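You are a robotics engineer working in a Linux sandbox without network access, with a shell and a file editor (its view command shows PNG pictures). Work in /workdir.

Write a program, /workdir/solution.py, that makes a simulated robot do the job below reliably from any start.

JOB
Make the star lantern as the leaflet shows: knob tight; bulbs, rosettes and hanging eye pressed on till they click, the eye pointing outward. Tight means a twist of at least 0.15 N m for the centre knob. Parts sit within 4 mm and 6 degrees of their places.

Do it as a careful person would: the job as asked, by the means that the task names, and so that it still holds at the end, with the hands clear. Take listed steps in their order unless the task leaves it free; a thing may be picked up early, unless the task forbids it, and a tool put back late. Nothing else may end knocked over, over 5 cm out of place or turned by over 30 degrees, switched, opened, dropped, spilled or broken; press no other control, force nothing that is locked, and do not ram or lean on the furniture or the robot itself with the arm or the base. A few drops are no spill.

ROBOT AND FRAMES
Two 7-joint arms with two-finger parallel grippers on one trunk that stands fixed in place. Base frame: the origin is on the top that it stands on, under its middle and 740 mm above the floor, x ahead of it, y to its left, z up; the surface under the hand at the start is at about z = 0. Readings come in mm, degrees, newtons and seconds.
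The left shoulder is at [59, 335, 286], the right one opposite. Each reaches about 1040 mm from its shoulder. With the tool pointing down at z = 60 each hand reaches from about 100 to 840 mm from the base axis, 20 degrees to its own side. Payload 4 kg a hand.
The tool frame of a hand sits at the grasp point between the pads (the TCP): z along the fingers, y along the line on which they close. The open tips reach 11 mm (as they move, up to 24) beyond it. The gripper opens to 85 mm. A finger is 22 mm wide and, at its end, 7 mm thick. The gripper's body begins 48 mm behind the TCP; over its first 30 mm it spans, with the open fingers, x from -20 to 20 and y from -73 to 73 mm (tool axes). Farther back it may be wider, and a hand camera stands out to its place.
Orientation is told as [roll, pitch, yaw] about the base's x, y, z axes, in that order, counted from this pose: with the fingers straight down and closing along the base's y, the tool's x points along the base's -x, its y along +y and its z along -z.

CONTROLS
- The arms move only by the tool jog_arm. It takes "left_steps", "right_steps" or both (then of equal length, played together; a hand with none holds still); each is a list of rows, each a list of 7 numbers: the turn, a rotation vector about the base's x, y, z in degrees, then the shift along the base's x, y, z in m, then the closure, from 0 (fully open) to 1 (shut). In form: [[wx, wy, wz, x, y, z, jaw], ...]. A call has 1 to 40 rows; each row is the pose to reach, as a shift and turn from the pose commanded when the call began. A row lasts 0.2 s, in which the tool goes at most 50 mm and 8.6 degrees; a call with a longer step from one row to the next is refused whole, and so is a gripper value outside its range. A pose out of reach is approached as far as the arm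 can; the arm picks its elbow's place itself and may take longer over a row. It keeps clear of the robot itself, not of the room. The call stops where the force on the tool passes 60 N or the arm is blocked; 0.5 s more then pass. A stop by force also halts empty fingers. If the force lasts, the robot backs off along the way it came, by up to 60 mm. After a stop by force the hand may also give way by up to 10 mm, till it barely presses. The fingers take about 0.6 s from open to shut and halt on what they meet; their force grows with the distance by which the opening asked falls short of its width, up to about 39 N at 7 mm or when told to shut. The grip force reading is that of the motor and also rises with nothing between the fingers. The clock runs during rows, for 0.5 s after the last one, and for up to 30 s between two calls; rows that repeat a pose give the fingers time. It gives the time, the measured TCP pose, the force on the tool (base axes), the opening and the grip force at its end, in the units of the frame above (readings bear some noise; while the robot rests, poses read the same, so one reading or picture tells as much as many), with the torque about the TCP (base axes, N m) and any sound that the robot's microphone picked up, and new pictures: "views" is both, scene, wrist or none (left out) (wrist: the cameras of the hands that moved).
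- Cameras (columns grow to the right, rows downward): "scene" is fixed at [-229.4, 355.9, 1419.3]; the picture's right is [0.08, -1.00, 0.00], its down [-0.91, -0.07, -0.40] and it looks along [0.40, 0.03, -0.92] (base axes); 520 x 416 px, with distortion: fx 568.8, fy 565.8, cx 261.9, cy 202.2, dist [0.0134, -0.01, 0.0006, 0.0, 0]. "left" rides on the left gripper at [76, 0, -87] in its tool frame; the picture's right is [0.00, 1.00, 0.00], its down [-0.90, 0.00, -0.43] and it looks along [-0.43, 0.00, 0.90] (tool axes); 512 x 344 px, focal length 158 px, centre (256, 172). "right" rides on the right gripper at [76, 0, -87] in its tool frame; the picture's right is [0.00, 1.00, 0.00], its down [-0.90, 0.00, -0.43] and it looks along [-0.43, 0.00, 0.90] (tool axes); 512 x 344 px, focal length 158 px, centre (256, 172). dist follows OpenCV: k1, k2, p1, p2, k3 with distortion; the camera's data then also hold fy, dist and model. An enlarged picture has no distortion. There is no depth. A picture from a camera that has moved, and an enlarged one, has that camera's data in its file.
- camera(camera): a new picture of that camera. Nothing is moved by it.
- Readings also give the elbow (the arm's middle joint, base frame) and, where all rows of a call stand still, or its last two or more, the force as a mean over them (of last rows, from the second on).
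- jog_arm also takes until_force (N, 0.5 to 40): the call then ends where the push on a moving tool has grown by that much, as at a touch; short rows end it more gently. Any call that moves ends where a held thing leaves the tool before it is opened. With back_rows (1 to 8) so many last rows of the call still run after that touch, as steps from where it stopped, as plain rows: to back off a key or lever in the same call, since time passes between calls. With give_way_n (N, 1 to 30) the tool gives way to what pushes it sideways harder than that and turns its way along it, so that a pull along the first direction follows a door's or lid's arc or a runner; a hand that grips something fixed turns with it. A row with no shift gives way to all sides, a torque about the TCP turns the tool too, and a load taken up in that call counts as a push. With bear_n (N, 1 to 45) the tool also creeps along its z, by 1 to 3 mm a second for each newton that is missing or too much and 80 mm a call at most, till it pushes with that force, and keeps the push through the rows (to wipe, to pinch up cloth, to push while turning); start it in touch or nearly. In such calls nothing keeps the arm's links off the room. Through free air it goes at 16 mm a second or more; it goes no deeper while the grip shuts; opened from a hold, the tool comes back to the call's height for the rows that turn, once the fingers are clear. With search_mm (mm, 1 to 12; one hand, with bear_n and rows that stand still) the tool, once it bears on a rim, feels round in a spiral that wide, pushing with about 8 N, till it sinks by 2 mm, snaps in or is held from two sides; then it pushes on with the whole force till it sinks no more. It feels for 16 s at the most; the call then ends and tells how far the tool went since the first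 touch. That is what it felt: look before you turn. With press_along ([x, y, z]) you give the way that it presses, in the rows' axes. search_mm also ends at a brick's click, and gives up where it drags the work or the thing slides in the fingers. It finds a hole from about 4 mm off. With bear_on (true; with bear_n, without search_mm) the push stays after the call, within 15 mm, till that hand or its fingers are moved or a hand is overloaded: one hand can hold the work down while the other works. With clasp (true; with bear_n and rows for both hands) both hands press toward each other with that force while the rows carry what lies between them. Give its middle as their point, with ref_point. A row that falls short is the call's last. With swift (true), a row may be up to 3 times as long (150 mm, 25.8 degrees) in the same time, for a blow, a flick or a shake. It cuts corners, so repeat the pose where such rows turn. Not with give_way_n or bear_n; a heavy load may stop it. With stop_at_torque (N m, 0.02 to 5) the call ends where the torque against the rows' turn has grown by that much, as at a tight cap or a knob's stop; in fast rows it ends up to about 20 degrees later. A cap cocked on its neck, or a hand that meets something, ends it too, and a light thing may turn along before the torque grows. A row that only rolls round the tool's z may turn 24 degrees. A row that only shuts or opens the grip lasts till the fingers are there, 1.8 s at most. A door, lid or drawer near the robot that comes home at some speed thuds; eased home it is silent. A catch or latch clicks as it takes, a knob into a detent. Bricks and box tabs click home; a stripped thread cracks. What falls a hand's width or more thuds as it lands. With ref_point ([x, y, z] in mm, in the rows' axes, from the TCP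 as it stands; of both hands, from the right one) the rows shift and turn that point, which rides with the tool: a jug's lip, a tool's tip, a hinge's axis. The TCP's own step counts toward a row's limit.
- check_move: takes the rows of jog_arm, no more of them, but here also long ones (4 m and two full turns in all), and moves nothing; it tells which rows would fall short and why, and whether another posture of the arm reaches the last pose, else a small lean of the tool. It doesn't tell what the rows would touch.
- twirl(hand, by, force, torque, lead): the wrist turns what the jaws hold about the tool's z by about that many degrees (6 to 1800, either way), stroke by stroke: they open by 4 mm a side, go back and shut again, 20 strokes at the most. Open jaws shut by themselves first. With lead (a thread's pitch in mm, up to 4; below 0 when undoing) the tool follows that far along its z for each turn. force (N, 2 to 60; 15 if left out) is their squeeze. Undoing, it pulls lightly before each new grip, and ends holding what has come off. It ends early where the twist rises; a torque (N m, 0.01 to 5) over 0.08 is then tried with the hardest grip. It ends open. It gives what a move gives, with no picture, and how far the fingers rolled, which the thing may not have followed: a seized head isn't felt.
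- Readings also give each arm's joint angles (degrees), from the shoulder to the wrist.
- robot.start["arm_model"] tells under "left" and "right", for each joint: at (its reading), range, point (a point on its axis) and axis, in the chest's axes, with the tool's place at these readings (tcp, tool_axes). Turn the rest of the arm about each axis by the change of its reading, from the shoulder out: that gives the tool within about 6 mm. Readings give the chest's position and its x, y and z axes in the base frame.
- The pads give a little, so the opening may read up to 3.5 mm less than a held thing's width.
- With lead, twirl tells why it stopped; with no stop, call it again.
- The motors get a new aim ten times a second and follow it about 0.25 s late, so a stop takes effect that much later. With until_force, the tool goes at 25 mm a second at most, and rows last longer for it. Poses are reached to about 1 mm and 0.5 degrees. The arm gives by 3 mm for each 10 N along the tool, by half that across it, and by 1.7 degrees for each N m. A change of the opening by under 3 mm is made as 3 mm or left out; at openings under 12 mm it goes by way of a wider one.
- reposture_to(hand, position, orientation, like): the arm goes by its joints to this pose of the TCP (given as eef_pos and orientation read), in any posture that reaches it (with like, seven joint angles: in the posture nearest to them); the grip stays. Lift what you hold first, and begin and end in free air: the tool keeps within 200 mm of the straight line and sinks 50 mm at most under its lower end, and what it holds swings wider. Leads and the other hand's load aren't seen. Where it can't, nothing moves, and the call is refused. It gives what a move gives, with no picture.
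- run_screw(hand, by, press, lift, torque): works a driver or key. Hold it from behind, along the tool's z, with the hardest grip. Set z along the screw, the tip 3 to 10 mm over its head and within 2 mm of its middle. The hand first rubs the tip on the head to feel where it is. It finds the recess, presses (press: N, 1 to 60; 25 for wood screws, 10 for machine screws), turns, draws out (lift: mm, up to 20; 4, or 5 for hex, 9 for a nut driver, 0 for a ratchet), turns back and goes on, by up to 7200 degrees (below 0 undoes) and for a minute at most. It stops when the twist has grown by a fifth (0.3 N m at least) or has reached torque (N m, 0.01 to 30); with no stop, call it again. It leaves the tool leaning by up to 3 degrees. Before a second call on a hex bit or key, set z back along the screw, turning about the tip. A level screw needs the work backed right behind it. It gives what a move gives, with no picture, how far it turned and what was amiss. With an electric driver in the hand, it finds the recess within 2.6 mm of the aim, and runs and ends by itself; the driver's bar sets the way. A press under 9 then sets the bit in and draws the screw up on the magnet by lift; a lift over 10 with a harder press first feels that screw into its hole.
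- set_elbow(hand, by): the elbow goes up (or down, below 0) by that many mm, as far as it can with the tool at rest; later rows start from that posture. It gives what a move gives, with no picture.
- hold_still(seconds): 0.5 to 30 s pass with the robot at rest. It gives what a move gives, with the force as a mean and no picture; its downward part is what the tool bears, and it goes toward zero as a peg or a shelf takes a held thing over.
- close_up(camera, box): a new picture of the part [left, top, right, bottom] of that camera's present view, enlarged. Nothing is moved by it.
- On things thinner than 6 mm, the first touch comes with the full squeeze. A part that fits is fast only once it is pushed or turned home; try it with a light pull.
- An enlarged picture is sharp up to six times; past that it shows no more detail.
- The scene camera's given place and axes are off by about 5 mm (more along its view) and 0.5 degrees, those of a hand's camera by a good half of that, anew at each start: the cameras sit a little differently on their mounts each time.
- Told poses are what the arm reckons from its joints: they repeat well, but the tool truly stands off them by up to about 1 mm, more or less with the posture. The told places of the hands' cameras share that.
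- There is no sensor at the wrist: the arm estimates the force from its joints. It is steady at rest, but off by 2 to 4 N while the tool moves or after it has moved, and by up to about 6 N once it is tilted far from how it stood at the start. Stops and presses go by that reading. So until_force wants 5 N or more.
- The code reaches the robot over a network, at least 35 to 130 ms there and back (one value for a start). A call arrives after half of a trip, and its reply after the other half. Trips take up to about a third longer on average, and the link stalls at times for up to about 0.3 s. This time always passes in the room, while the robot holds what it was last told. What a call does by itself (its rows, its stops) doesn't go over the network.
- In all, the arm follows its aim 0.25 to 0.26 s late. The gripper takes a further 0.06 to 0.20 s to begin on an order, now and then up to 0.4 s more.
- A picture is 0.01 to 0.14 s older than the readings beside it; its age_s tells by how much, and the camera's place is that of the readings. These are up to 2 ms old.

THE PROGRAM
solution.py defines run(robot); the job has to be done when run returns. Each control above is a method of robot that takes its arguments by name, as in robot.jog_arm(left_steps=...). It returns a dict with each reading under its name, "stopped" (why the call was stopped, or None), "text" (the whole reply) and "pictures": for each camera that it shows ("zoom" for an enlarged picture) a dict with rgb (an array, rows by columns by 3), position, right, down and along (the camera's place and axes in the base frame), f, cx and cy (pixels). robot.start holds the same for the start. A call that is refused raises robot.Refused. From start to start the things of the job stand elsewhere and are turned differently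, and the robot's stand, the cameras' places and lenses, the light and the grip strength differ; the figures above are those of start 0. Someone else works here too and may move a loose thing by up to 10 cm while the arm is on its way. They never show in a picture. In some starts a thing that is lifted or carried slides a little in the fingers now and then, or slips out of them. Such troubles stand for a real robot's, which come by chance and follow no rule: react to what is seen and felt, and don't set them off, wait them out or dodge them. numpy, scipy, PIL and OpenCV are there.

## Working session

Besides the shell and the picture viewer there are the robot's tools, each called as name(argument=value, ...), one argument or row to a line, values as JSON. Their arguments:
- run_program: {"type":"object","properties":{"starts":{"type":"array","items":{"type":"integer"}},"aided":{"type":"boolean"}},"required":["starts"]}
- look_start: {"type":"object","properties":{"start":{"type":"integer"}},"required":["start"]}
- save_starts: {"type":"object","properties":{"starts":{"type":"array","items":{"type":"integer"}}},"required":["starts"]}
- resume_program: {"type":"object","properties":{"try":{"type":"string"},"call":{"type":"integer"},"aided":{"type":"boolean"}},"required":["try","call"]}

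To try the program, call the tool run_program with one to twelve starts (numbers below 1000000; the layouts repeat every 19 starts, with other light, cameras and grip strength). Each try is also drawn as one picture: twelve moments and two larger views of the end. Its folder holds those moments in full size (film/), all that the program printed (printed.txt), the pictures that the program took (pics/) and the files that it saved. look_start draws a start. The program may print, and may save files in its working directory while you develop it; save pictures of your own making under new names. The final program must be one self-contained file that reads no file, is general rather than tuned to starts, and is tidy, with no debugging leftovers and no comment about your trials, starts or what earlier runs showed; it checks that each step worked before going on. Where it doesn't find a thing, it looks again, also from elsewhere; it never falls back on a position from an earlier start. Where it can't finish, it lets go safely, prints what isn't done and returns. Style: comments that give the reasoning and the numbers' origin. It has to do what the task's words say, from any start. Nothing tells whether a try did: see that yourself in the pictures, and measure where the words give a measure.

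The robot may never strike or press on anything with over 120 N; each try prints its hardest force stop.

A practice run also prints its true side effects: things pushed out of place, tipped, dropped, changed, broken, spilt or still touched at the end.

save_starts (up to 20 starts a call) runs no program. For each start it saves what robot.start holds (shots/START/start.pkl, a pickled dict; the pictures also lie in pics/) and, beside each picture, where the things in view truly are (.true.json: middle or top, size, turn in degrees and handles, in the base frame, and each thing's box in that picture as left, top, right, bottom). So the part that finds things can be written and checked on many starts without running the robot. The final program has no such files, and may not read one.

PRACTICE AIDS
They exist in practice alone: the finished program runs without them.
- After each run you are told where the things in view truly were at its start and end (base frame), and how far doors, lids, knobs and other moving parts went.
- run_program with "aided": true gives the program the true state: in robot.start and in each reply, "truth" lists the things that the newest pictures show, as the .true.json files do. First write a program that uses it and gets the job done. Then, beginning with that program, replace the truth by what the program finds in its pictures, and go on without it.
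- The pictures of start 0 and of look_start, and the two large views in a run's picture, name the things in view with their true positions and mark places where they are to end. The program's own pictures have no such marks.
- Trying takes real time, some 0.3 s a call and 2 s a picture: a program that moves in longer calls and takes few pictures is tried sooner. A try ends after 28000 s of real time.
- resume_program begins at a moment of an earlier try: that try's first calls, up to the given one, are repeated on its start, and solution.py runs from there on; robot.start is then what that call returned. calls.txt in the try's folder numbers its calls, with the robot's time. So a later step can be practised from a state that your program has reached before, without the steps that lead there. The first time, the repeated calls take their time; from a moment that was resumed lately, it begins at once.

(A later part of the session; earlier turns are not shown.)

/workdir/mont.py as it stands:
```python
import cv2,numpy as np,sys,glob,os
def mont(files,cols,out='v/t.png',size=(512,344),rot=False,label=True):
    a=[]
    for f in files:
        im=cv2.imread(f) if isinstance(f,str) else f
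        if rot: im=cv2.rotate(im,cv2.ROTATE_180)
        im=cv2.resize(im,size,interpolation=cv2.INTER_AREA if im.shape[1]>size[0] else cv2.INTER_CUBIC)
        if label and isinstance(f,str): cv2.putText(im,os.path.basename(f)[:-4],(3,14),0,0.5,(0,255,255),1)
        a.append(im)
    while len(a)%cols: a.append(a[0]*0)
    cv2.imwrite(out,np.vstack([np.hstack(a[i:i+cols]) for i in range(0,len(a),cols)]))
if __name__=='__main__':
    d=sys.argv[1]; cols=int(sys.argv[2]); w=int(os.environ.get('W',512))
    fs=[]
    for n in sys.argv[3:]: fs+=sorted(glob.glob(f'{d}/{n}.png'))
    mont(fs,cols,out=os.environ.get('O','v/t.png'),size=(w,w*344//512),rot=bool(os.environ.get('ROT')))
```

```bash
cd /workdir && wc -l src/*.py && cat src/j_job.py
```

```text
    26 src/a_head.py
    72 src/b_geom.py
   121 src/c_shapes.py
   353 src/d_view.py
   222 src/e_hand.py
   119 src/f_table.py
   270 src/g_parts.py
   185 src/h_plan.py
   326 src/i_work.py
   351 src/j_job.py
  2045 total
# ---------------------------------------------------------------------------------------------
# The job
# ---------------------------------------------------------------------------------------------

# The knob sinks by 1 mm a turn, and meets the flower after six.
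THREAD = 6 * 360
# A turn of the wrist for which the arm has room wherever it has been brought.
STROKE = 100


class Job(Workplace):
    def __init__(self, robot):
        super().__init__(robot)
        # The seat of the part in work, once that part has been let go of there.
        self.placed = None
        self.knob_turned = 0.0
        self.slid = np.zeros(3)

    def take(self, kind, plan):
        hand, pinch = plan.hand, plan.pinch
        self.travel(hand, shift(z=30) @ plan.start @ plan.grip, pinch.width + SPREAD)
        view = self.single_out(kind, hand.look(kind.middle(plan.start), kind.size + 30))
        pose = self.measure_lying(view, kind, plan.start)
        if pose is None and kind not in self.upset:
            raise Setback("it has been moved")
        pose = plan.start if pose is None else pose
        goal = pose @ plan.grip
        hand.move(shift(z=22) @ goal, rest=1)
        down = hand.descend(goal, 5)
        if down:
            hand.open_to(0)
        # The pads give, so the opening reads up to 3.5 mm less than the part's width. To be laid
        # down again, the part needn't be held just where it was meant to be.
        least, most = (pinch.width - 4.5, pinch.width + 1.5) if plan.direct else (3, pinch.width + SPREAD - 1)
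        if not (down and least < hand.width < most):
            hand.open_to(pinch.width + SPREAD)
            hand.shunned.append(goal)
            self.mislay(kind, kind.middle(pose))
            raise Setback("the fingers didn't get hold of it")
        # The fingers push it to their middle.
        held = inverse(hand.pose) @ pose
        self.load = Load(hand, kind, pinch, hand.width, shift(y=-(held @ kind.jaws(pinch))[1, 3]) @ held)
        self.check_move(hand.rise())
        self.measure_load(kind.solid)

    def measure_load(self, shape):
        """Measures how the part sits in the fingers; if it isn't as it was, it is sought further round."""
        hand, kind, pinch = self.load.hand, self.load.kind, self.load.pinch
        view = hand.look(kind.middle(self.load.pose), kind.size + 25)
        pivot = hand.pose @ shift(z=tip_reach(pinch.width) - pinch.depth)
        for spread, reaches, enough in (((2, 1, 0.5, 0.5, 2, 3), (4, 2, 1.2, 1), 0.4),
                                        ((5, 1, 2, 0.5, 10, 3), (9, 6, 4, 2, 1.2, 1), 0.6)):
            pose, share = fit_pose(view, shape, self.load.pose, pivot, spread, reaches)
            if share > enough:
                self.load.held = inverse(hand.pose) @ pose
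                return

    def let_go(self):
        hand, pinch, self.load = self.load.hand, self.load.pinch, None
        hand.open_to(pinch.width + SPREAD)
        hand.rise()

    def put_down(self, spot):
        hand, kind = self.load.hand, self.load.kind
        goal = spot @ inverse(self.load.held)
        self.travel(hand, shift(z=12) @ goal)
        hand.move(shift(z=-3) @ goal, step=2, until_force=6)
        self.loose[kind][:1] = [kind.middle(spot)]
        self.let_go()

    def offset_from(self, seat):
        return (inverse(self.frame @ seat) @ self.load.pose)[:3, 3]

    def height_over(self, seat):
        return self.offset_from(seat)[2]

    def insert(self, seat):
        """Brings the load over its socket, post or peg and lowers it till it rests."""
        hand, kind = self.load.hand, self.load.kind

        def tool(height):
            return self.frame @ shift(z=height) @ seat @ inverse(self.load.held)

        for _ in range(3):
            self.travel(hand, tool(kind.mouth + 20))
            if not self.fit_frame(self.look_past_load(hand)):
                self.find_frame([hand])
                continue
            self.measure_load(kind.before(self.lantern_bodies(self.load.pose)))
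            self.check_move(hand.move(tool(kind.mouth + 4), step=8, rest=1))
            hand.clicked = False
            hand.move(tool(kind.rest - 3), step=1.5, until_force=6)
            # Feeling round for the hole drags the frame along if the part is already in it.
            for _ in range(2):
                if self.height_over(seat) > kind.rest + 3 and not self.load.slipped:
                    hand.press(7, rows=2, search_mm=4)
            # A part that slips once it has found the hole falls the rest of the way by itself.
            if (self.height_over(seat) < (kind.mouth - 2 if self.load.slipped else kind.rest + 3.5)
                    and length(self.offset_from(seat)[:2]) < 5):
                return
            self.check_load()
        raise Setback("it wouldn't go on")

    def press_home(self, seat):
        """Presses ever harder till it clicks, or till the part slides in the fingers."""
        hand = self.load.hand
        for force in (14, 19, 24, 29):
            if not (hand.clicked or self.load.slipped) and self.height_over(seat) > -2.5:
                hand.press(force)

    def start_thread(self):
        """The knob only perches on the post till the thread has taken, so it is turned before it is let go."""
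        self.knob_turned = 0.0
        if self.load.slipped:
            return
        # The wrist twirls about the tool's axis, which has to be the post's.
        if lean_of(self.load.hand.pose) > 5:
            raise Setback("it has tipped in the fingers")
        self.load.hand.press(5, rows=2)
        self.knob_turned = self.load.hand.twirl(240)

    def place(self, kind, seat):
        """Finds a part and sets it on its seat, by way of free spots if it lies awkwardly."""
        for _ in range(8):
            pose = self.find(kind)
            if self.lies_free(kind, pose):
                plan = choose_plan(self.table, self.hands, kind, pose, levelled(self.frame), seat)
            else:
                plan = rescue_plan(self.table, self.hands, kind, pose)
            seat = inverse(levelled(self.frame)) @ plan.goal if plan.direct else seat
            if self.make_room(kind, plan):
                continue
            self.take(kind, plan)
            if plan.direct:
                self.insert(seat)
                if kind.clicks:
                    self.press_home(seat)
                if kind is CENTRE_KNOB:
                    self.start_thread()
                self.let_go()
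                self.placed = seat
                return
            self.put_down(plan.goal)
        raise Setback("no grip suits it")

    def come_over(self, tools, opening):
        """Brings a hand over the easiest of these tool poses on the frame. Gives the hand and that pose."""
        costs = [effort(self.table, hand, self.frame @ tools, hand_balls(opening)) + lean_of(tools) / 40
                 + 0.3 * hand.parked for hand in self.hands]
        hand, tool = self.hands[np.argmin(np.min(costs, 1))], tools[np.argmin(np.min(costs, 0))]
        self.travel(hand, self.frame @ shift(z=35) @ tool, opening)
        if not self.fit_frame(hand.look()):
            self.find_frame(self.hands)
            raise Setback("the frame has moved")
        hand.move(self.frame @ shift(z=20) @ tool, step=8, rest=1)
        return hand, self.frame @ tool

    def grip_centre(self, width, tips=33.5):
        """Shuts a hand on what is in the frame's middle. Gives the hand, its pose, and whether it is that wide.

        Unless another height is given, the finger tips stay 3.5 mm over the flower.
        """
        hand, tool = self.come_over(np.array([tool_at((0, 0, tips + tip_reach(width)), yaw)
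                                              for yaw in range(0, 360, 15)]), width + SPREAD)
        down = hand.descend(tool, 3)
        if down:
            hand.open_to(0)
        return hand, tool, down and abs(hand.width - width) < 4

    def make_room(self, kind, plan):
        """Slides the frame away from a part that lies too close to it for the fingers. True if it did."""
        tight = (self.table.intrusion(plan.start @ plan.grip, hand_balls(plan.pinch.width + SPREAD)) > 0.6
                 or any(hand.shunned for hand in self.hands))
        slide = freeing_slide(self.table, self.frame, kind, plan.start, self.slid) if tight else None
        if slide is None:
            return False
        width = CENTRE_KNOB.pinches[0].width if CENTRE_KNOB in dict(self.mounted) else POST_WIDTH
        hand, tool, holds = self.grip_centre(width)
        if holds:
            hand.move(shift(*slide) @ tool, step=4, rest=1, until_force=15)
            self.frame = shift(*(hand.pose - tool)[:2, 3]) @ self.frame
        self.slid += slide
        hand.open_to(width + SPREAD)
        hand.rise()
        self.find_frame(self.hands)
        for hand in self.hands:
            hand.shunned.clear()
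        return True

    def press_on_top(self, kind, seat):
        """Presses with the shut finger tips, for a part that hasn't clicked yet. False if it isn't there."""
        top = [0, 0, kind.corners[:, 2].max()]
        hand, tool = self.come_over(np.array([seat @ tool_at(top, yaw, lean) @ shift(z=-tip_reach(0))
                                              for lean in (0, 20, -20) for yaw in range(0, 360, 30)]), 0.01)
        hand.clicked = False
        touched = hand.move(shift(z=-5) @ tool, step=1.5, until_force=6)["stopped"]
        there = touched and hand.pose[2, 3] < tool[2, 3] + kind.rest + 3.5
        for force in (20, 28, 36, 44):
            if there and not hand.clicked:
                hand.press(force)
        hand.rise()
        if there and not hand.clicked:
            print(f"{kind.name}: pressed on with 44 N, but no click was heard")
        return there

    def straighten_flower(self):
        """Turns the flower back if it has been knocked round, which a tight knob would no longer allow."""
        kind, width = CENTRE_FLOWER, CENTRE_FLOWER.pinches[0].width
        for _ in range(3):
            hand = self.go_over(self.frame[:3, 3], 200, self.hands)
            if not self.fit_frame(hand.look()):
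                self.find_frame(self.hands)
                continue
            due = self.frame @ dict(self.mounted)[kind]
            view = hand.look(kind.middle(due), kind.size + 25)
            # Its petals are 36 degrees apart, and a fit finds them from 2 degrees off.
            pose, share = max((fit_pose(view, kind.shape, due @ turn(z=yaw), due, (3, 3, 1, 1, 1, 4), (5, 3, 1.5, 1))
                               for yaw in range(0, 36, 3)), key=lambda fit: fit[1])
            error = wrap(heading(inverse(due) @ pose) * kind.turns) / kind.turns
            if share < 0.6 or abs(error) < 2:
                return
            # Its boss is wider than the knob; the finger tips stay 3 mm over the petals.
            hand, tool, holds = self.grip_centre(width, tips=23.7)
            if holds:
                hand.move(tool @ turn(z=error), swing=2, rest=1)
            hand.open_to(width + SPREAD)
            hand.rise()

    def turn_knob(self, hand, home, opening):
        """Turns the knob on by one stroke; True if it is so tight that it stays behind.

        The wrist's reading of the twist wanders by more than the 0.15 N m that is asked, so the
        fingers are the gauge: the knob's corners force them 1.1 mm apart, which takes over 0.25 N m.
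        """
        start = home @ turn(z=-STROKE / 2)
        hand.open_to(opening)
        # The arm has given under the last push; unless it rises, the finger tips drag the flower round.
        hand.move(shift(z=10) @ hand.aim, shift(z=8) @ start, rest=1)
        hand.move(start, rest=1)
        hand.open_to(0)
        # The frame is pressed on the table, or else it would turn along.
        hand.press(10, rows=2)
        narrowest = hand.width
        for _ in range(7):
            hand.move(hand.aim @ turn(z=STROKE / 7), bear_n=10)
            narrowest = min(narrowest, hand.width)
            if hand.width > narrowest + 0.6:
                return True
        self.knob_turned += STROKE
        return False

    def screw_tight(self, kind):
        """Runs the knob down its thread till it stays behind twice running. False if it isn't on the post."""
        width, stayed = kind.pinches[0].width, 0
        hand, home, there = self.grip_centre(width)
        for _ in range(30):
            if there and stayed < 2:
                stayed = stayed + 1 if self.turn_knob(hand, home, width + SPREAD) else 0
                there = abs(hand.width - width) < 4
        hand.open_to(width + SPREAD)
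        hand.rise()
        if there:
            self.find_frame(self.hands)
            # A knob that resists much too soon has jammed.
            if stayed < 2 or self.knob_turned < 0.7 * THREAD:
                raise Setback("it wouldn't get tight")
        return there

    def lies_on_seat(self, hand, kind, seat):
        """Whether a part that is only laid on lies as it should, seen by the hand that has let go of it."""
        if not self.fit_frame(hand.look()):
            self.find_frame(self.hands)
            hand = self.go_over((self.frame @ seat)[:3, 3], 150, self.hands)
            self.fit_frame(hand.look())
        due = self.frame @ seat
        view = hand.look(kind.middle(due), kind.size + 25)
        shape = kind.before(self.lantern_bodies(due))
        pose, share = fit_pose(view, shape, due, due, (1, 1, 2, 2, 2, 3), (4, 2, 1.2, 1))
        off = inverse(due) @ pose
        return share > 0.4 and length(off[:3, 3]) < 3.5 and length(rotation_vector(off)) < 4.5

    def mount(self, kind, seat):
        if self.placed is None:
            self.place(kind, seat)
        seat, hand = self.placed, min(self.hands, key=lambda hand: hand.parked)
        if kind is CENTRE_KNOB:
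            if self.knob_turned < 0.7 * THREAD:
                self.straighten_flower()
            there = self.screw_tight(kind)
        elif kind.clicks:
            there = hand.clicked or self.press_on_top(kind, seat)
        else:
            there = self.lies_on_seat(hand, kind, seat)
        self.placed = None
        if not there:
            self.mislay(kind, kind.middle(self.frame @ seat))
            raise Setback("it isn't on its seat")
        self.mounted.append((kind, seat))
        del self.loose[kind][:1]
        for hand in self.hands:
            hand.shunned.clear()
        self.restack()

    def recover(self):
        """After a setback: lays down what is still held, and notes where to look for what isn't."""
        if not self.load:
            return
        hand, kind, pinch = self.load.hand, self.load.kind, self.load.pinch
        # Fingers that have lost their load take a moment to shut.
        hand.play([hand.aim] * 3)
        if self.load.slipped:
            self.mislay(kind, kind.middle(self.load.pose))
            self.load.width = hand.width
            hand.shunned.clear()
        if hand.width < 3:
            self.load = None
            return
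        grips = inverse(self.load.held)[None]
        spots, costs = resting_places(self.table, hand, kind, pinch, grips, self.load.pose[:3, 3])
        self.put_down(spots[costs.argmin()])

    def persist(self, what, step, *arguments):
        """Tries the step until it works; False if it doesn't."""
        for _ in range(8):
            try:
                self.recover()
                step(*arguments)
                return True
            except (Setback, self.robot.Refused) as setback:
                print(f"{what}: {setback}")
        return False

    def prepare(self):
        self.first_survey()
        self.find_frame(self.hands, range(0, 360, 6))
        for hand in sorted(self.hands, key=lambda hand: hand.parked):
            self.calibrate(hand)

    def build(self):
        if self.persist("frame", self.prepare):
            for kind, seat in STEPS[len(self.mounted):]:
                if not self.persist(kind.name, self.mount, kind, seat):
                    break
        for hand in sorted(self.hands, key=lambda hand: hand.parked):
            self.persist("hands clear", self.park, hand)
        if len(self.mounted) < len(STEPS):
            print("Not done:", ", ".join(kind.name for kind, _ in STEPS[len(self.mounted):]))


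def run(robot):
    Job(robot).build()
```

```bash
cd /workdir && grep -n "^c3[7-9]\|^c4[01]\|^ c3[7-9]\|^ c4[01]" runs/029_start167/log.txt | cut -c1-230 | head -60; ls runs/029_start167 | head; sed -n 1,60p dev.py
```

```text
calls.txt
film
film.png
log.txt
p0016.pkl
p0020.pkl
p0024.pkl
p0028.pkl
p0035.pkl
p0039.pkl
import glob,pickle,os,sys,json,types,time
from mont import mont
for f in sorted(glob.glob('/workdir/src/[a-y]*.py')): exec(compile(open(f).read(),f,'exec'))
np.set_printoptions(precision=2,suppress=True,linewidth=160)
def ld(d,n): return pickle.load(open(glob.glob(f'/workdir/runs/{d}/{n}.pkl' if os.path.isdir(f'/workdir/runs/{d}') else f'/workdir/runs/{d}*/{n}.pkl')[0],'rb'))
def draw(view,shape,pose,k=1,im=None):
    if im is None: im=cv2.resize(np.clip(view.rgb[:,:,::-1],0,255).astype(np.uint8),None,fx=k,fy=k,interpolation=cv2.INTER_CUBIC)
    ic=inverse(view.eye)@pose
    p,n,c=outline(view,shape,ic,3.0)
    if len(p)==0: return im
    px=view.to_pixels(carry(ic,p)); o=find_edges(view,px,n,c,3)
    for q,oo in zip(px,o):
        col=(0,0,255) if not np.isfinite(oo) else (0,255,0) if abs(oo)<1.2 else (0,255,255)
        cv2.circle(im,tuple(np.round(((q+.5)*k-.5)*8).astype(int)),int(5*k),col,-1,shift=3)
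    return im
def fit_dims(views,make,d0,placing,nx,reaches=(3,2,1,1,.7),ds=3.0,xs=None):
    """joint fit of dims and poses; samples are re-expressed on the vertices by nearest segment"""
    from scipy.optimize import least_squares
    d=np.array(d0,float); x=np.zeros(nx); xs=np.full(nx,10.) if xs is None else np.array(xs,float)
    for reach in reaches:
        M=[]
        sh=make(d); shs=[make(d+e*0.01) for e in np.eye(len(d))]
        V=np.vstack([c for _,c in sh]); dV=np.stack([(np.vstack([c for _,c in s])-V)/0.01 for s in shs],-1)
        for v,ic in zip(views,placing(x)):
            p,n,c=outline(v,sh,ic,3.0)
            if not len(p): M.append(None); continue
            # find supporting vertex pairs
            A=[];B=[];o=0
            for _,cn in sh:
                r=cv2.convexHull(v.to_pixels(carry(ic,cn)).astype(np.float32),returnPoints=False)[:,0]; A+=list(r+o); B+=list(np.roll(r,-1)+o); o+=len(cn)
            A=np.array(A);B=np.array(B); E=V[B]-V[A]
            t=np.clip(((p[:,None]-V[A])*E).sum(-1)/np.maximum((E*E).sum(-1),1e-9),0,1); k=np.linalg.norm(V[A]+t[...,None]*E-p[:,None],axis=-1).argmin(1); t=t[np.arange(len(p)),k]
            dp=dV[A[k]]*(1-t)[:,None,None]+dV[B[k]]*t[:,None,None]
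            s=carry(ic,p); px=v.to_pixels(s); off=find_edges(v,px,n,c,int(np.clip(reach*v.f/np.median(s[:,2]),3,60))); ok=np.isfinite(off)
            M.append((p[ok],dp[ok],n[ok],((px*n).sum(1)+off)[ok]))
        def res(y):
            return np.concatenate([(v.to_pixels(carry(ic,m[0]+m[1]@(y[nx:]-d)))*m[2]).sum(1)-m[3] for v,ic,m in zip(views,placing(y[:nx]),M) if m]+[(y[nx:]-d0)/ds,y[:nx]/xs])
        y=np.r_[x,d]
        for it in range(4):
            e=res(y); w=1/np.sqrt(1+(e/max(1,reach*1.5))**2)/3; w[-len(y):]=1
            r=least_squares(lambda y:res(y)*w,y,max_nfev=3); y=r.x
        x=y[:nx]; d=y[nx:]; r.fun=res(y)
    print('n',len(r.fun),'median px',np.median(np.abs(r.fun)))
    return x,d
def pose_of(r,side):
    p=shift(*r[side+'_eef_pos']); p[:3,:3]=Rotation.from_euler('xyz',r[side+'_orientation'],degrees=True).as_matrix()@DOWN[:3,:3]; return p
def view_of(d,n,side,mount=np.eye(4),gains=(1,1,1)):
    p=ld(d,n); T=pose_of(p['reply'],side)
    return View(p,mount,gains,[carry(T,b) for b in finger_bodies(p['reply'][side+'_gripper_width'])]),T
def shade(v,im=None):
    if im is None: im=np.clip(v.rgb[:,:,::-1]*1.3,0,255).astype(np.uint8).copy()
    cv2.drawContours(im,cv2.findContours(cv2.resize(v.blind,im.shape[1::-1]),cv2.RETR_LIST,cv2.CHAIN_APPROX_NONE)[0],-1,(255,0,255),1); return im
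ML=nudge([-3.29,-1.72,0.08,0.09,0.16,-0.07]); MR=nudge([-1.18,-0.3,2.08,0.02,0.14,0.08])
def classes(v):
    im=np.zeros((*v.size,3),np.uint8)
    for n,c in dict(solid=(128,0,128),table=(90,60,30),white=(255,255,255),wood=(60,110,160),gold=(0,170,200),yellow=(0,255,255),green=(0,200,0),red=(0,0,255),pink=(200,120,255),blue=(255,80,0)).items(): im[v.masks[n]]=c
    im[v.blind>0]//=3
    return im

def start_of(n): return pickle.load(open(f'/workdir/shots/{n%19}/start.pkl','rb'))
```

```bash
cd /workdir && cat src/i_work.py src/e_hand.py
```

```text
# ---------------------------------------------------------------------------------------------
# Moving about and keeping track of things
# ---------------------------------------------------------------------------------------------

# Camera stations as bearing, distance and twist from a shoulder. Between them they see round the
# fingers and the robot's posts. The first is out of the other arm's way, and the idle hand waits there.
STATIONS = [(55, 390, 0), (20, 390, 75), (20, 390, -100), (-30, 400, 0)]
CLOSER_STATIONS = [(25, 560, 0), (-10, 520, 60), (-10, 480, -90), (-45, 520, 0), (-45, 360, -90), (30, 330, 90)]
SURVEY_HEIGHT = Table.TALL + 20


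@dataclass
class Load:
    hand: Hand
    kind: Kind
    pinch: Pinch
    width: float      # the opening as it read when the fingers had closed
    held: np.ndarray  # the part in the tool's frame

    @property
    def slipped(self):
        return abs(self.hand.width - self.width) > 3

    @property
    def pose(self):
        return self.hand.pose @ self.held

    @property
    def bodies(self):
        return bodies_of(moved(self.pose, self.kind.shape))


class Workplace:
    """The two hands and what is known of the table, the frame and the loose parts."""

    def __init__(self, robot):
        self.robot = robot
        self.hands = [Hand(robot, "left"), Hand(robot, "right")]
        self.table = Table()
        self.frame = None
        self.mounted = []
        self.loose = {kind: [] for kind in KINDS}
        # The kinds of which a part has been dropped or knocked, and so may lie any way up.
        self.upset = set()
        self.load = None

    def lantern(self):
        """The frame with all that is on it so far."""
        return FRAME + [piece for kind, seat in self.mounted for piece in moved(seat, kind.looks)]

    def lantern_outline(self):
        """The lantern as seen against the table; only the tab keeps its colour."""
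        return FRAME[:1] + dyed("solid", bodies_of(self.lantern()[1:]))

    def lantern_bodies(self, seen_from):
        return bodies_of(moved(inverse(seen_from) @ self.frame, self.lantern()))

    def restack(self):
        self.table.stack(bodies_of(moved(levelled(self.frame), self.lantern())))

    def mislay(self, kind, point):
        """Notes that the part in work has been dropped or knocked about there."""
        self.upset.add(kind)
        self.loose[kind][:1] = [np.array([*point[:2], 10])]

    def check_load(self):
        if self.load and self.load.slipped:
            raise Setback("it slipped in the fingers")

    def check_move(self, reply):
        self.check_load()
        if reply["stopped"]:
            raise Setback("the arm was stopped on its way")

    def swing_along(self, hand, way, joints):
        """Goes by the joints where rows can't; False if that is refused.

        The legs are short and a little higher than the way, because the tool strays between their ends.
        """
        _, _, swung, gone = np.linalg.norm(np.diff(way, axis=0)[:, :3], axis=1).sum(0)
        legs = math.ceil(max(np.abs(joints - hand.joints).max() / 90, gone / 130, math.degrees(swung) / 35, 1))
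        for leg, posture in enumerate(np.linspace(hand.joints, joints, legs + 1)[1:], 1):
            try:
                self.check_move(hand.swing_to(shift(z=40) @ way[(len(way) - 1) * leg // legs], posture))
            except self.robot.Refused:
                return False
        return True

    def reach(self, hand, goal, opening=None):
        """Goes up, across and down to the goal; False if the arm can't."""
        balls, step = hand_balls(hand.width), 40
        if self.load and self.load.hand is hand:
            corners = carry(self.load.held, self.load.kind.corners)
            balls, step = np.vstack([balls, [(*corner, 0, 10) for corner in corners[::len(corners) // 30 + 1]]]), 25
        postures, strains = hand.postures(goal)
        for joints in postures[strains.argsort()[:3]]:
            way = way_over(self.table, hand, goal, joints, balls)
            intrusions = self.table.intrusion(way, balls)
            if intrusions.max() > max(1, intrusions[0] + 0.1):
                continue
            hand.parked = False
            if way[0, 2, 3] > hand.aim[2, 3] + 2:
                self.check_move(hand.move(way[0], step=30))
            # An arm that can't go on down from the goal, or roll there, has been wound against its stops.
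            spare = [shift(z=-30) @ goal @ turn(z=roll) for roll in (0, 50, -50)]
            if hand.can_follow([*way[::len(way) // 30 + 1], way[-1], goal, *spare]):
                self.check_move(hand.follow(way, step))
            elif not self.swing_along(hand, way, joints):
                continue
            if opening:
                hand.set_opening(opening)
            self.check_move(hand.move(goal, step=25, rest=1))
            if length(hand.pose[:3, 3] - goal[:3, 3]) < 4:
                return True
        return False

    def bring(self, hand, goal, opening):
        """Where the arm can't get to the goal as it stands, it may from the easy pose in front of it."""
        hand.shunned.append(goal)
        if not (self.reach(hand, goal, opening)
                or self.reach(hand, hand.station(0, 350, 0, 160)) and self.reach(hand, goal, opening)):
            raise Setback("the arm couldn't reach")
        hand.shunned.pop()

    def park(self, hand):
        if not hand.parked:
            self.bring(hand, hand.station(*STATIONS[0], SURVEY_HEIGHT), FULL_OPENING)
            hand.parked = True

    def travel(self, hand, goal, opening=None):
        """Brings the hand to the goal, and the other out of its way."""
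        for other in self.hands:
            if other is not hand:
                self.park(other)
        self.bring(hand, goal, opening)

    def go_over(self, point, distance, hands, earlier=(), angle=30):
        """Brings a camera over the point, if possible at that angle to the earlier views. Gives its hand."""
        choices = []
        for hand, lean in itertools.product(hands, (CAMERA_LEAN, 5, 45, -10, 60, -25)):
            poses = viewpoints(hand, point, distance, lean)
            cost = effort(self.table, hand, poses, hand_balls(FULL_OPENING))
            # The hand that can reach down there is likely to be the one that takes the part.
            cost += abs(lean - CAMERA_LEAN) / 50 + 0.5 * hand.parked
            cost += 0.7 * min(hand.strain(viewpoints(hand, point, 130, 0)).min(), 1)
            for view in earlier:
                between = np.degrees(np.arccos(np.clip((poses @ hand.camera)[:, :3, 2] @ view.eye[:3, 2], -1, 1)))
                cost += 4 * np.maximum(1 - between / angle, 0)
            choices.append((cost.min(), hand, poses[cost.argmin()]))
        _, hand, pose = min(choices, key=lambda choice: choice[0])
        self.travel(hand, pose, None if self.load else FULL_OPENING)
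        return hand

    def look_from(self, stations, height):
        """Views from those of the stations that have room for the hand."""
        views = []
        for hand in sorted(self.hands, key=lambda hand: hand.parked):
            for station in stations:
                goal = hand.station(*station, height)
                if effort(self.table, hand, goal, hand_balls(FULL_OPENING)) < 2:
                    self.travel(hand, goal, FULL_OPENING)
                    views.append(hand.look())
        return views

    def single_out(self, kind, view):
        """Makes such parts stand out in the view even where they lie on or beside the lantern."""
        view.overlook(moved(self.frame, self.lantern()), dict(kind.shape))
        return view

    def first_survey(self):
        """Maps the table from above all that may stand on it."""
        for hand in self.hands:
            hand.move(at_height(hand.aim, SURVEY_HEIGHT))
        views = self.look_from(STATIONS, SURVEY_HEIGHT)
        self.frame, score = max((match(view, dyed("wood", WHEEL), [flat_pose(*view.eye[:2, 3], yaw)
                                                                   for yaw in range(0, 72, 9)], 500)
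                                 for view in views), key=lambda found: found[1])
        if score < 0.35:
            raise Setback("the frame isn't in sight")
        parts = [(point, kind.size) for kind in KINDS for point in self.note_sightings(kind, views)]
        self.table.draw(views, self.frame, parts, [np.zeros(3), *(hand.shoulder for hand in self.hands)])
        self.restack()

    def note_sightings(self, kind, views):
        """Lists the likeliest places of such parts, three more than there are. Gives those without the three."""
        places = []
        for point, _ in sorted((seen for view in views for seen in sightings(view, kind)), key=lambda seen: -seen[1]):
            if self.table.is_open(point) and all(length(point - other) > kind.size / 2 for other in places):
                places.append(point)
        missing = sum(own is kind for own, _ in STEPS[len(self.mounted):])
        self.loose[kind] = places[:missing + 3]
        return places[:missing]

    def fit_frame(self, view):
        """Measures the frame; False if it isn't where it was.

        Its height and tilt are fitted too: that takes up the arm's own errors in this posture.
        The rim fits however the frame is turned, so a poor fit is tried again from other headings.
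        """
        def fit(guess):
            guess = levelled(guess)
            return fit_pose(view, self.lantern_outline(), guess, guess, (8, 8, 1.5, 0.4, 0.4, 4), (10, 5, 2.5, 1.2, 1))

        best, best_share = fit(self.frame)
        for yaw in (3, -3, 6, -6, 9, -9) if best_share < 0.97 else ():
            pose, share = fit(self.frame @ turn(z=yaw))
            if share > best_share + 0.02:
                best, best_share = pose, share
        if abs(heading(inverse(self.frame) @ best)) > 0.7:
            best, best_share = fit(best)
        if best_share > 0.6:
            self.frame = best
        return best_share > 0.6

    def look_past_load(self, hand):
        return hand.look(hidden=self.load.bodies if self.load else ())

    def find_frame(self, hands, headings=range(-36, 37, 6)):
        """Seeks the frame from above, within reach of someone's push from where it last was. Gives the view."""
        views, last = [], self.frame
        for _ in range(3):
            views.append(self.look_past_load(self.go_over(last[:3, 3], 330, hands, views)))
            guesses = [levelled(last) @ turn(z=yaw) for yaw in headings]
            self.frame, _ = match(views[-1], self.lantern_outline(), guesses, 140)
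            if self.fit_frame(views[-1]):
                self.table.renew(views[-1], self.frame, self.lantern_bodies(np.eye(4)))
                self.restack()
                return views[-1]
        self.frame = last
        raise Setback("the frame isn't in sight")

    def calibrate(self, hand):
        """Finds how the camera sits on the hand: seen from several sides, the frame must stay in one place."""
        line = self.frame[:3, 3] - hand.shoulder * [1, 1, 0]
        point = self.frame[:3, 3] + unit(line) * (np.clip(length(line), 380, 480) - length(line))
        views = []
        for lean in (45, 0):
            poses = viewpoints(hand, point, 240, lean)
            costs = effort(self.table, hand, poses, hand_balls(FULL_OPENING))
            poses = poses[costs <= max(0.35, np.sort(costs)[4])]
            poses = poses[np.argsort(hand.postures(poses)[0][:, 0, 6] * (1 if lean else -1))]
            for goal in poses[[0, len(poses) // 2, -1]]:
                with contextlib.suppress(Setback):
                    self.travel(hand, goal)
                    views.append(hand.look())
        if len(views) < 4:
            raise Setback("the arm couldn't reach")
        frame = levelled(self.frame)
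        # The mounts are told to be off by about 3 mm and 0.3 degrees.
        x, share = fit_outlines(
            views, self.lantern_outline(),
            lambda x: [inverse(view.told @ nudge(x[3:])) @ frame @ flat_pose(*x[:3]) for view in views],
            (8, 8, 4, 3, 3, 3, 0.4, 0.4, 0.4), (10, 6, 4, 2, 1, 1))
        if share < 0.7:
            raise Setback("the frame has moved")
        hand.mount, self.frame = nudge(x[3:]), frame @ flat_pose(*x[:3])

    def measure_lying(self, view, kind, guess):
        """The exact pose of a part that lies close to the guess, or None."""
        pivot = shift(*kind.middle(guess))
        pose, share = fit_pose(view, kind.solid, guess, pivot, (6, 6, 0.01, 0.01, 0.01, 10), (7, 4, 2, 1.5))
        return pose if share > 0.5 else None

    def lies_free(self, kind, pose):
        """Whether the part lies on the table as it was delivered, clear of the lantern."""
        return kind.lies_flat(pose) and not self.table.support[self.table.cell(carry(pose, kind.skin[0]))].any()

    def measure_fallen(self, view, kind, point):
        """The pose of a part that may lie any way up and on anything, from this view and two more; or None."""
        views = [view]
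        for _ in range(2):
            hand = self.go_over(point, 220, self.hands, views, 50)
            views.append(self.single_out(kind, hand.look(point, kind.size + 80)))
        self.restack()
        part = FallenPart(views, kind, point, moved(self.frame, self.lantern()), self.table)
        pose, merit = part.measure(self.frame @ STEPS[len(self.mounted)][1])
        # On the lantern much of it blends in; on the open table a poor fit is some other thing.
        if merit < (0.6 if apart(pose, self.frame) < 190 else 0.9):
            return None
        return kind.laid_flat(pose) if self.lies_free(kind, pose) else pose

    def identify(self, view, kind, place):
        """The pose of the part that this close view shows at that place, or None."""
        guess, score = locate(view, kind, place, 20)
        if kind in self.upset:
            return self.measure_fallen(view, kind, kind.middle(guess)) if score > 0.25 else None
        return self.measure_lying(view, kind, guess) if score > 0.55 else None

    def inspect(self, kind, point):
        """The pose of the part at or, if it has been moved or has rolled, near that point; or None."""
        views, around_it = [], 300 if kind in self.upset else 150
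        for _ in range(2):
            hand = self.go_over(point, 260, self.hands, views)
            views.append(hand.look())
            if length(point[:2] - self.frame[:2, 3]) < 220:
                self.fit_frame(views[-1])
            self.single_out(kind, views[-1])
            others = [place for place, _ in sorted(sightings(views[-1], kind), key=lambda seen: -seen[1])
                      if 15 < length(place - point) < around_it and self.table.is_open(place)
                      and all(length(place - known) > 25 for known in self.loose[kind])]
            for place, view in [(place, hand.look(place, kind.size + 70)) for place in [point, *others[:2]]]:
                pose = self.identify(self.single_out(kind, view), kind, place)
                if pose is not None:
                    ignored = bodies_of(moved(pose, kind.shape)) + self.lantern_bodies(np.eye(4))
                    self.table.renew(views[-1], self.frame, ignored)
                    self.restack()
                    return pose
        return None

    def find(self, kind):
        """The pose of a loose part of that kind: at the places noted, else after a new look all round."""
        for stations, height in (None, None), (STATIONS, SURVEY_HEIGHT), (CLOSER_STATIONS, 170):
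            if stations:
                views = [self.find_frame(self.hands), *self.look_from(stations, height)]
                self.note_sightings(kind, [self.single_out(kind, view) for view in views])
            while self.loose[kind]:
                place = self.loose[kind].pop(0)
                pose = self.inspect(kind, place) if self.table.is_open(place) else None
                if pose is not None:
                    middle = kind.middle(pose)
                    self.loose[kind] = [middle] + [place for place in self.loose[kind] if length(place - middle) > 15]
                    return pose
        self.upset.add(kind)
        raise Setback("it isn't in sight")



# ---------------------------------------------------------------------------------------------
# The hands
# ---------------------------------------------------------------------------------------------

# The tool with its fingers straight down at yaw 0.
DOWN = np.diag([-1.0, 1.0, -1.0, 1.0])
FULL_OPENING = 85.0
# At this lean of the tool its camera looks straight down.
CAMERA_LEAN = 25.0
# How far the elbow may be swung from upright, about the line from shoulder to wrist.
SWIVELS = np.array([0.0, 20.0, -20.0, 40.0, -40.0])


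def spin(axis, radians):
    """The matrices that turn by these angles about the y (1) or z (2) axis."""
    vectors = np.ravel(radians)[:, None] * np.eye(3)[axis]
    return Rotation.from_rotvec(vectors).as_matrix().reshape(*np.shape(radians), 3, 3)


def roll_bend_roll(turns):
    """The angles about z, y and z again that make up these rotation matrices."""
    return np.degrees(np.stack([np.arctan2(turns[..., 1, 2], turns[..., 0, 2]),
                                np.arccos(np.clip(turns[..., 2, 2], -1, 1)),
                                np.arctan2(turns[..., 2, 1], -turns[..., 2, 0])], -1))


def tool_at(position, yaw, lean=0.0):
    """A tool pose. The camera is on the side opposite to `yaw`; lean > 0 tips that side up."""
    return shift(*position) @ turn(z=yaw) @ turn(y=lean) @ DOWN


def straight(start, goal, step, swing):
    """Poses from start to goal, at most `step` mm and `swing` degrees apart."""
    way, spin = goal[:3, 3] - start[:3, 3], rotation_vector(goal @ inverse(start))
    count = max(1, math.ceil(length(way) / step), math.ceil(length(spin) / swing))
    poses = []
    for part in np.arange(1, count + 1) / count:
        pose = turn(*spin * part) @ start
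        pose[:3, 3] = start[:3, 3] + way * part
        poses.append(pose)
    return poses


class Hand:
    def __init__(self, robot, side):
        self.robot, self.side = robot, side
        self.jaw = 0.0
        self.mount = np.eye(4)
        self.parked = False
        self.shunned = []
        self.clicked = False
        self.note(robot.start)
        self.aim, self.trust = self.pose, 3
        self.lens = robot.start["pictures"][side]
        first = View(self.lens, self.mount, np.ones(3), self.fingers())
        self.camera, self.gains = inverse(self.pose) @ first.told, table_gains(first)
        model = robot.start["arm_model"][side]
        points, axes = np.array(model["point"]), np.array(model["axis"])
        self.shoulder = points[1] + robot.start["chest position"]
        links = np.diff([points[1], points[3], points[5], model["tcp"]], axis=0)
        self.upper, self.fore, self.wrist = np.linalg.norm(links, axis=1)
        self.limits = np.array(model["range"])[:, 1]
        # The two arms count their rolling joints in opposite senses.
        self.senses = np.ones(7)
        self.senses[::2] = np.sign(dot(axes[::2], np.vstack([[0, 0, 1], links])))

    def note(self, reply):
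        self.reply = reply
        self.clicked |= "heard: snap" in reply["text"]
        self.pose = shift(*reply[self.side + "_eef_pos"])
        angles = Rotation.from_euler("xyz", reply[self.side + "_orientation"], degrees=True)
        self.pose[:3, :3] = angles.as_matrix() @ DOWN[:3, :3]
        self.force = np.array(reply[self.side + "_force"], float)
        self.width = float(reply[self.side + "_gripper_width"])
        self.joints = np.array(reply[self.side + "_joint angles"], float)
        return reply

    def rows(self, poses):
        return [[*map(float, rotation_vector(pose @ inverse(self.aim))),
                 *map(float, (pose[:3, 3] - self.aim[:3, 3]) / 1000), self.jaw] for pose in poses]

    def resync(self):
        self.aim, self.trust = self.pose, 0

    def play(self, poses, **options):
        """Runs through the poses, one a row."""
        for first in range(0, len(poses), 40):
            batch = poses[first:first + 40]
            reply = self.note(self.robot.jog_arm(**{self.side + "_steps": self.rows(batch)}, **options))
            self.aim = batch[-1]
            if reply["stopped"] or "bear_n" in options:
                self.resync()
                return reply
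        # The tool stops some 0.3 mm off its aim, by chance. Correcting each such error would double
        # it, so the aim is only drawn toward the readings by an average over the last few.
        off = inverse(self.aim) @ self.pose
        error = np.concatenate([off[:3, 3], rotation_vector(off)])
        if np.abs(error).max() > 2.5:
            self.resync()
        else:
            self.aim = self.aim @ nudge(error / min(self.trust + 1.5, 7))
            self.trust += 1
        return reply

    def move(self, *goals, step=40.0, swing=8.0, rest=0, **options):
        poses, start = [], self.aim
        for goal in goals:
            poses += straight(start, goal, step, swing)
            start = goal
        return self.play(poses + [start] * rest, **options)

    def follow(self, way, step):
        """Goes along closely spaced poses, skipping as many of them as a row's length allows."""
        marks = [self.aim]
        for pose, following in zip(way, way[1:]):
            if len(straight(marks[-1], following, step, 8.0)) > 1:
                marks.append(pose)
        return self.move(*marks[1:], way[-1], step=step)

    def can_follow(self, poses):
        return "fall short" not in self.robot.check_move(**{self.side + "_steps": self.rows(poses)})["text"]

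    def set_opening(self, width):
        """The fingers follow during the next move."""
        self.jaw = float(np.clip(1 - width / FULL_OPENING, 0, 1))

    def open_to(self, width):
        self.set_opening(width)
        return self.play([self.aim])

    def descend(self, goal, step):
        """False if something is in the way. A jolt can pass for a touch, so the first stop doesn't count."""
        for _ in range(2):
            self.move(goal, step=step, rest=1, until_force=8)
            if self.pose[2, 3] < goal[2, 3] + 2.5:
                return True
        return False

    def rise(self):
        return self.move(shift(z=35) @ self.aim, step=12, rest=1)

    def twirl(self, angle):
        """Screws on what is between the fingers, with its lead of 1 mm. Gives the angle that they rolled."""
        reply = self.note(self.robot.twirl(hand=self.side, by=angle, lead=1.0))
        self.resync()
        return reply["fingers rolled"]

    def press(self, force, rows=4, **options):
        """Pushes straight down, however the tool leans."""
        return self.play([self.aim] * rows, bear_n=force, press_along=[0, 0, -1], **options)

    def station(self, bearing, distance, twist, height):
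        """A pose from which the camera looks straight down; the angles count outward."""
        outward = math.copysign(1, self.shoulder[1])
        x, y, _ = self.shoulder + carry(turn(z=bearing * outward), [distance, 0, 0])
        return tool_at((x, y, height), (bearing + twist) * outward + 180, CAMERA_LEAN)

    def pose_at(self, joints):
        """The tool's pose for these joint angles, to about a centimetre."""
        pose = shift(*self.shoulder)
        for k, link in enumerate((self.upper, self.fore, self.wrist)):
            roll, bend = (joints * self.senses)[2 * k:2 * k + 2]
            pose = pose @ turn(z=roll) @ turn(y=bend) @ shift(z=link)
        return pose @ turn(z=joints[6] * self.senses[6] + 180)

    def postures(self, poses):
        """Joint angles for each of the poses and SWIVELS (last index but one), and their strains.

        A strain is 0 for an easy posture, 1 and over for one that the arm can't be trusted to reach.
        """
        poses = poses[..., None, :, :]
        line = poses[..., :3, 3] - self.wrist * poses[..., :3, 2] - self.shoulder
        span = np.linalg.norm(line, axis=-1)
        elbow = np.arccos(np.clip((span ** 2 - self.upper ** 2 - self.fore ** 2) / (2 * self.upper * self.fore), -1, 1))
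        raised = np.arctan2(self.fore * np.sin(elbow), self.upper + self.fore * np.cos(elbow))
        upper_arm = (spin(2, np.arctan2(line[..., 1], line[..., 0])) @ spin(1, np.arccos(line[..., 2] / span))
                     @ spin(2, np.radians(SWIVELS)) @ spin(1, -raised))
        wrist = np.swapaxes(upper_arm @ spin(1, elbow), -1, -2) @ (poses[..., :3, :3] * [-1, -1, 1])
        shoulder, wrist = roll_bend_roll(upper_arm), roll_bend_roll(wrist)
        # Bending the other way gives the same turn; the upper arm does so rather than roll over.
        shoulder = np.where(np.abs(shoulder[..., 2:]) > 90, wrap(shoulder * [1, -1, 1] + [180, 0, 180]), shoulder)
        joints = np.insert(np.concatenate([shoulder, wrist], -1), 3, np.degrees(elbow), -1)
        near_limit = (1 - (self.limits - np.abs(joints) - 5) / 20).max(-1)
        stretched = (span + 60 - self.upper - self.fore) / 50
        # Rather than straighten its wrist or bend it outward, the arm swings its elbow down, which
        # might then strike something.
        wrist_out = np.maximum(1 - wrist[..., 1] / 25, (np.abs(wrist[..., 0]) - 75) / 40)
        # An upright elbow and a last joint near its middle make for short ways between poses.
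        awkward = (SWIVELS / 100) ** 2 + np.abs(joints[..., 6]) / 1500
        return joints * self.senses, np.maximum(np.maximum(near_limit, stretched), wrist_out).clip(0) + awkward

    def strain(self, poses):
        return self.postures(poses)[1].min(-1)

    def swing_to(self, goal, joints):
        """Goes to the pose by the joints, which unlike rows can't wind the arm against its stops."""
        angles = Rotation.from_matrix(goal[:3, :3] @ DOWN[:3, :3]).as_euler("xyz", degrees=True)
        reply = self.note(self.robot.reposture_to(hand=self.side, position=goal[:3, 3].tolist(),
                                                  orientation=angles.tolist(), like=joints.tolist()))
        self.aim, self.trust = (self.pose, 0) if reply["stopped"] else (goal, 3)
        return reply

    def fingers(self):
        return [carry(self.pose, body) for body in finger_bodies(self.width)]

    def look(self, point=None, span=None, hidden=()):
        """A picture; with a point, enlarged so that `span` mm round it fill its height."""
        height, width = self.lens["rgb"].shape[:2]
        if point is None:
            picture = self.robot.camera(camera=self.side)["pictures"][self.side]
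        else:
            seen = carry(inverse(self.pose @ self.camera @ self.mount), point)
            scale = self.lens["f"] / max(seen[2], 1.0)
            box = np.array([width, height]) / np.clip(height / (span * scale), 1.05, 6.0)
            middle = np.array([self.lens["cx"], self.lens["cy"]]) + seen[:2] * scale
            corner = np.clip(middle - box / 2, 0, [width, height] - box)
            edges = [int(v) for v in (*corner, *(corner + box))]
            picture = self.robot.close_up(camera=self.side, box=edges)["pictures"]["zoom"]
        return View(picture, self.mount, self.gains, [*hidden, *self.fingers()])
```

```bash
cd /workdir && grep -n "c37[5-9] \|c40[7-9] \|c41[0-6] " runs/029_start167/log.txt | cut -c1-330 | head -40; sed -n 376,380p runs/029_start167/calls.txt | cut -c1-300; sed -n 408,418p runs/029_start167/calls.txt | cut -c1-300;  sed -n 60,200p dev.py | cut -c1-220
```

```text
142:   c378 t559 jog_a {'until_force': 6} [-3.5 -0.9 14.2] F [-0.3, -1.6, 0.6] Mz 0.06 w 0.0 33.0 row 8 (right hand): the held thing left the tool; the commanded pose is now the measured one ['heard: snap']
143:   SAY c378 bulb: it slipped in the fingers
144:== 5 bulb c379 t560 frame [389.  -19.4] -5.7
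160:   SAY c415 bulb: it slipped in the fingers
161:   c416 t619 jog_a {}  F [-2.2, 0.4, 1.3] Mz 0.05 w 0.0 35.0 row 1 (left hand): the held thing left the tool; the commanded pose is now the measured one 
162:== 5 bulb c416 t619 frame [388.6 -19.3] -5.6
376 555.3 s close_up
377 556.7 s jog_arm
378 558.8 s jog_arm
379 560.0 s jog_arm
380 560.8 s jog_arm
408 608.1 s jog_arm
409 609.9 s jog_arm
410 611.1 s jog_arm
411 612.5 s jog_arm
412 612.5 s close_up
413 613.4 s jog_arm
414 613.5 s check_move
415 617.7 s jog_arm
416 618.6 s jog_arm
417 619.6 s jog_arm
418 619.7 s check_move
def start_of(n): return pickle.load(open(f'/workdir/shots/{n%19}/start.pkl','rb'))
def truth_of(n):
    out={}
    for f in glob.glob(f'/workdir/shots/{n%19}/pics/*.true.json'):
        for t in json.load(open(f))['things']: out[(t['name'],tuple(t['centre']))]=t
    return list(out.values())
def survey_of(run,n):
    s=start_of(n); vs=[]
    for f in sorted(glob.glob(f'/workdir/runs/{run}_start{n}/[lr][0-9].pkl')):
        nm=os.path.basename(f)[:-4]; side='left' if nm[0]=='l' else 'right'
        vs.append(view_of(f'{run}_start{n}',nm,side,np.eye(4),Hand(types.SimpleNamespace(start=s),side).gains)[0])
    return vs

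def pv(run,n,hide_load=False):
    """view + record of a picture saved by the dev build"""
    p=pickle.load(open(f'/workdir/runs/{run}/p{int(n):04d}.pkl','rb')); p['rgb']=cv2.imdecode(p['rgb'],-1)
    T=pose_of(p['reply'],p['side']); p['T']=T
    hid=[carry(T,b) for b in finger_bodies(p['reply'][p['side']+'_gripper_width'])]
    KN={k.name:k for k in KINDS}
    p['mounted']=[(KN[a],b) for a,b in p.get('mounted',[])]
    if p.get('load'):
        p['load']=(KN[p['load'][0]],p['load'][1])
        if hide_load: hid+=bodies_of(moved(T@p['load'][1],p['load'][0].shape))
    return View(p,p.get('mount',np.eye(4)),p.get('gains',np.ones(3)),hid),p
def raw(v): return np.clip(v.rgb[:,:,::-1],0,255).astype(np.uint8).copy()
def show(run,ns,cols=3,cls=False,size=(512,344)):
    ims=[]
    for n in ns:
        v,p=pv(run,n); im=raw(v); cv2.putText(im,str(n),(3,14),0,.5,(0,255,255),1); ims.append(im)
        if cls: ims.append(classes(v))
    mont(ims,cols,size=size)
def lantern(p):
    parts=[carry(seat,b) for k,seat in p['mounted'] for b in bodies_of(k.shape)]
    return [("red", TAB), *dyed("solid", WHEEL + STUDS + parts)]
def wire(v,im,bodies,col=(0,255,255),k=1):
    for b in bodies:
        if carry(v.inward,b)[:,2].min()<15: continue
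        h=cv2.convexHull(np.round(((v.project(b)+.5)*k-.5)*8).astype(np.int32)); cv2.polylines(im,[h],True,col,1,cv2.LINE_AA,3)
    return im
def pics(run,a=0,b=9999): return [n for n in sorted(int(os.path.basename(f)[1:5]) for f in glob.glob(f'/workdir/runs/{run}/p*.pkl')) if a<=n<=b]
def things(p):
    tr=p['truth']; return (tr['things'] if isinstance(tr,dict) else tr) or []
def job_of(p):
    j=Job.__new__(Job); j.frame=p['frame']; j.mounted=p['mounted']; return j
def event(run,n,kind):
    """the three views of the ANYWAY fit that ended at picture n, and the true thing"""
    import re
    line=[l for l in open(f'/workdir/runs/{run}/log.txt') if f'p{n:04d} ANYWAY' in l][0]
    mid=np.array(re.findall(r'\[([^]]*)\]',line)[0].split(),float)
    ns=pics(run,n-40,n); c=[]
    for m in ns[:-2]:
        v,p=pv(run,m)
        if v.f>170: c.append((length(v.project(mid)-[256,172]),m))
    near=[m for d,m in c if d<130]; first=near[-1] if near else min(c)[1]
    vs=[]
    for m in (first,*ns[-2:]):
        v,p=pv(run,m); vs.append(job_of(p).single_out(kind,v))
    word=kind.name.split()[-1]
    t=min([t for t in things(p) if word in t['name']],key=lambda t:length(t['centre']-mid),default=None)
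    return vs,mid,t,p
KN={k.name:k for k in KINDS}
def evl(): return pickle.load(open('/workdir/evs2.pk','rb'))
def evi(i):
    o=evl()[i]; k=KN[o['kind']]; vs,mid,_,p=event(o['run'],o['n'],k); return vs,mid,k,p,o
def crop(v,im,mid,span):
    c=v.project(mid); r=span/2*v.scale(mid); s=240/(2*r)
    return cv2.warpAffine(im,np.array([[s,0,120-s*c[0]],[0,s,120-s*c[1]]]),(240,240))
def showev(ids,poses=None,cls=True):
    ims=[]
    for j,i in enumerate(ids):
        vs,mid,k,p,o=evi(i); c=np.array(o['t']['centre']) if o['t'] else o['got']; row=[]
        for v in vs:
            im=raw(v)
            if poses is not None: wire(v,im,bodies_of(moved(poses[j],k.shape)))
            row.append(crop(v,im,c,k.size+40))
        cv2.putText(row[0],str(i),(3,14),0,.5,(0,255,255),1)
        if cls: row+=[crop(v,classes(v),c,k.size+40) for v in vs]
        ims+=row
    mont(ims,6,size=(240,240))
```

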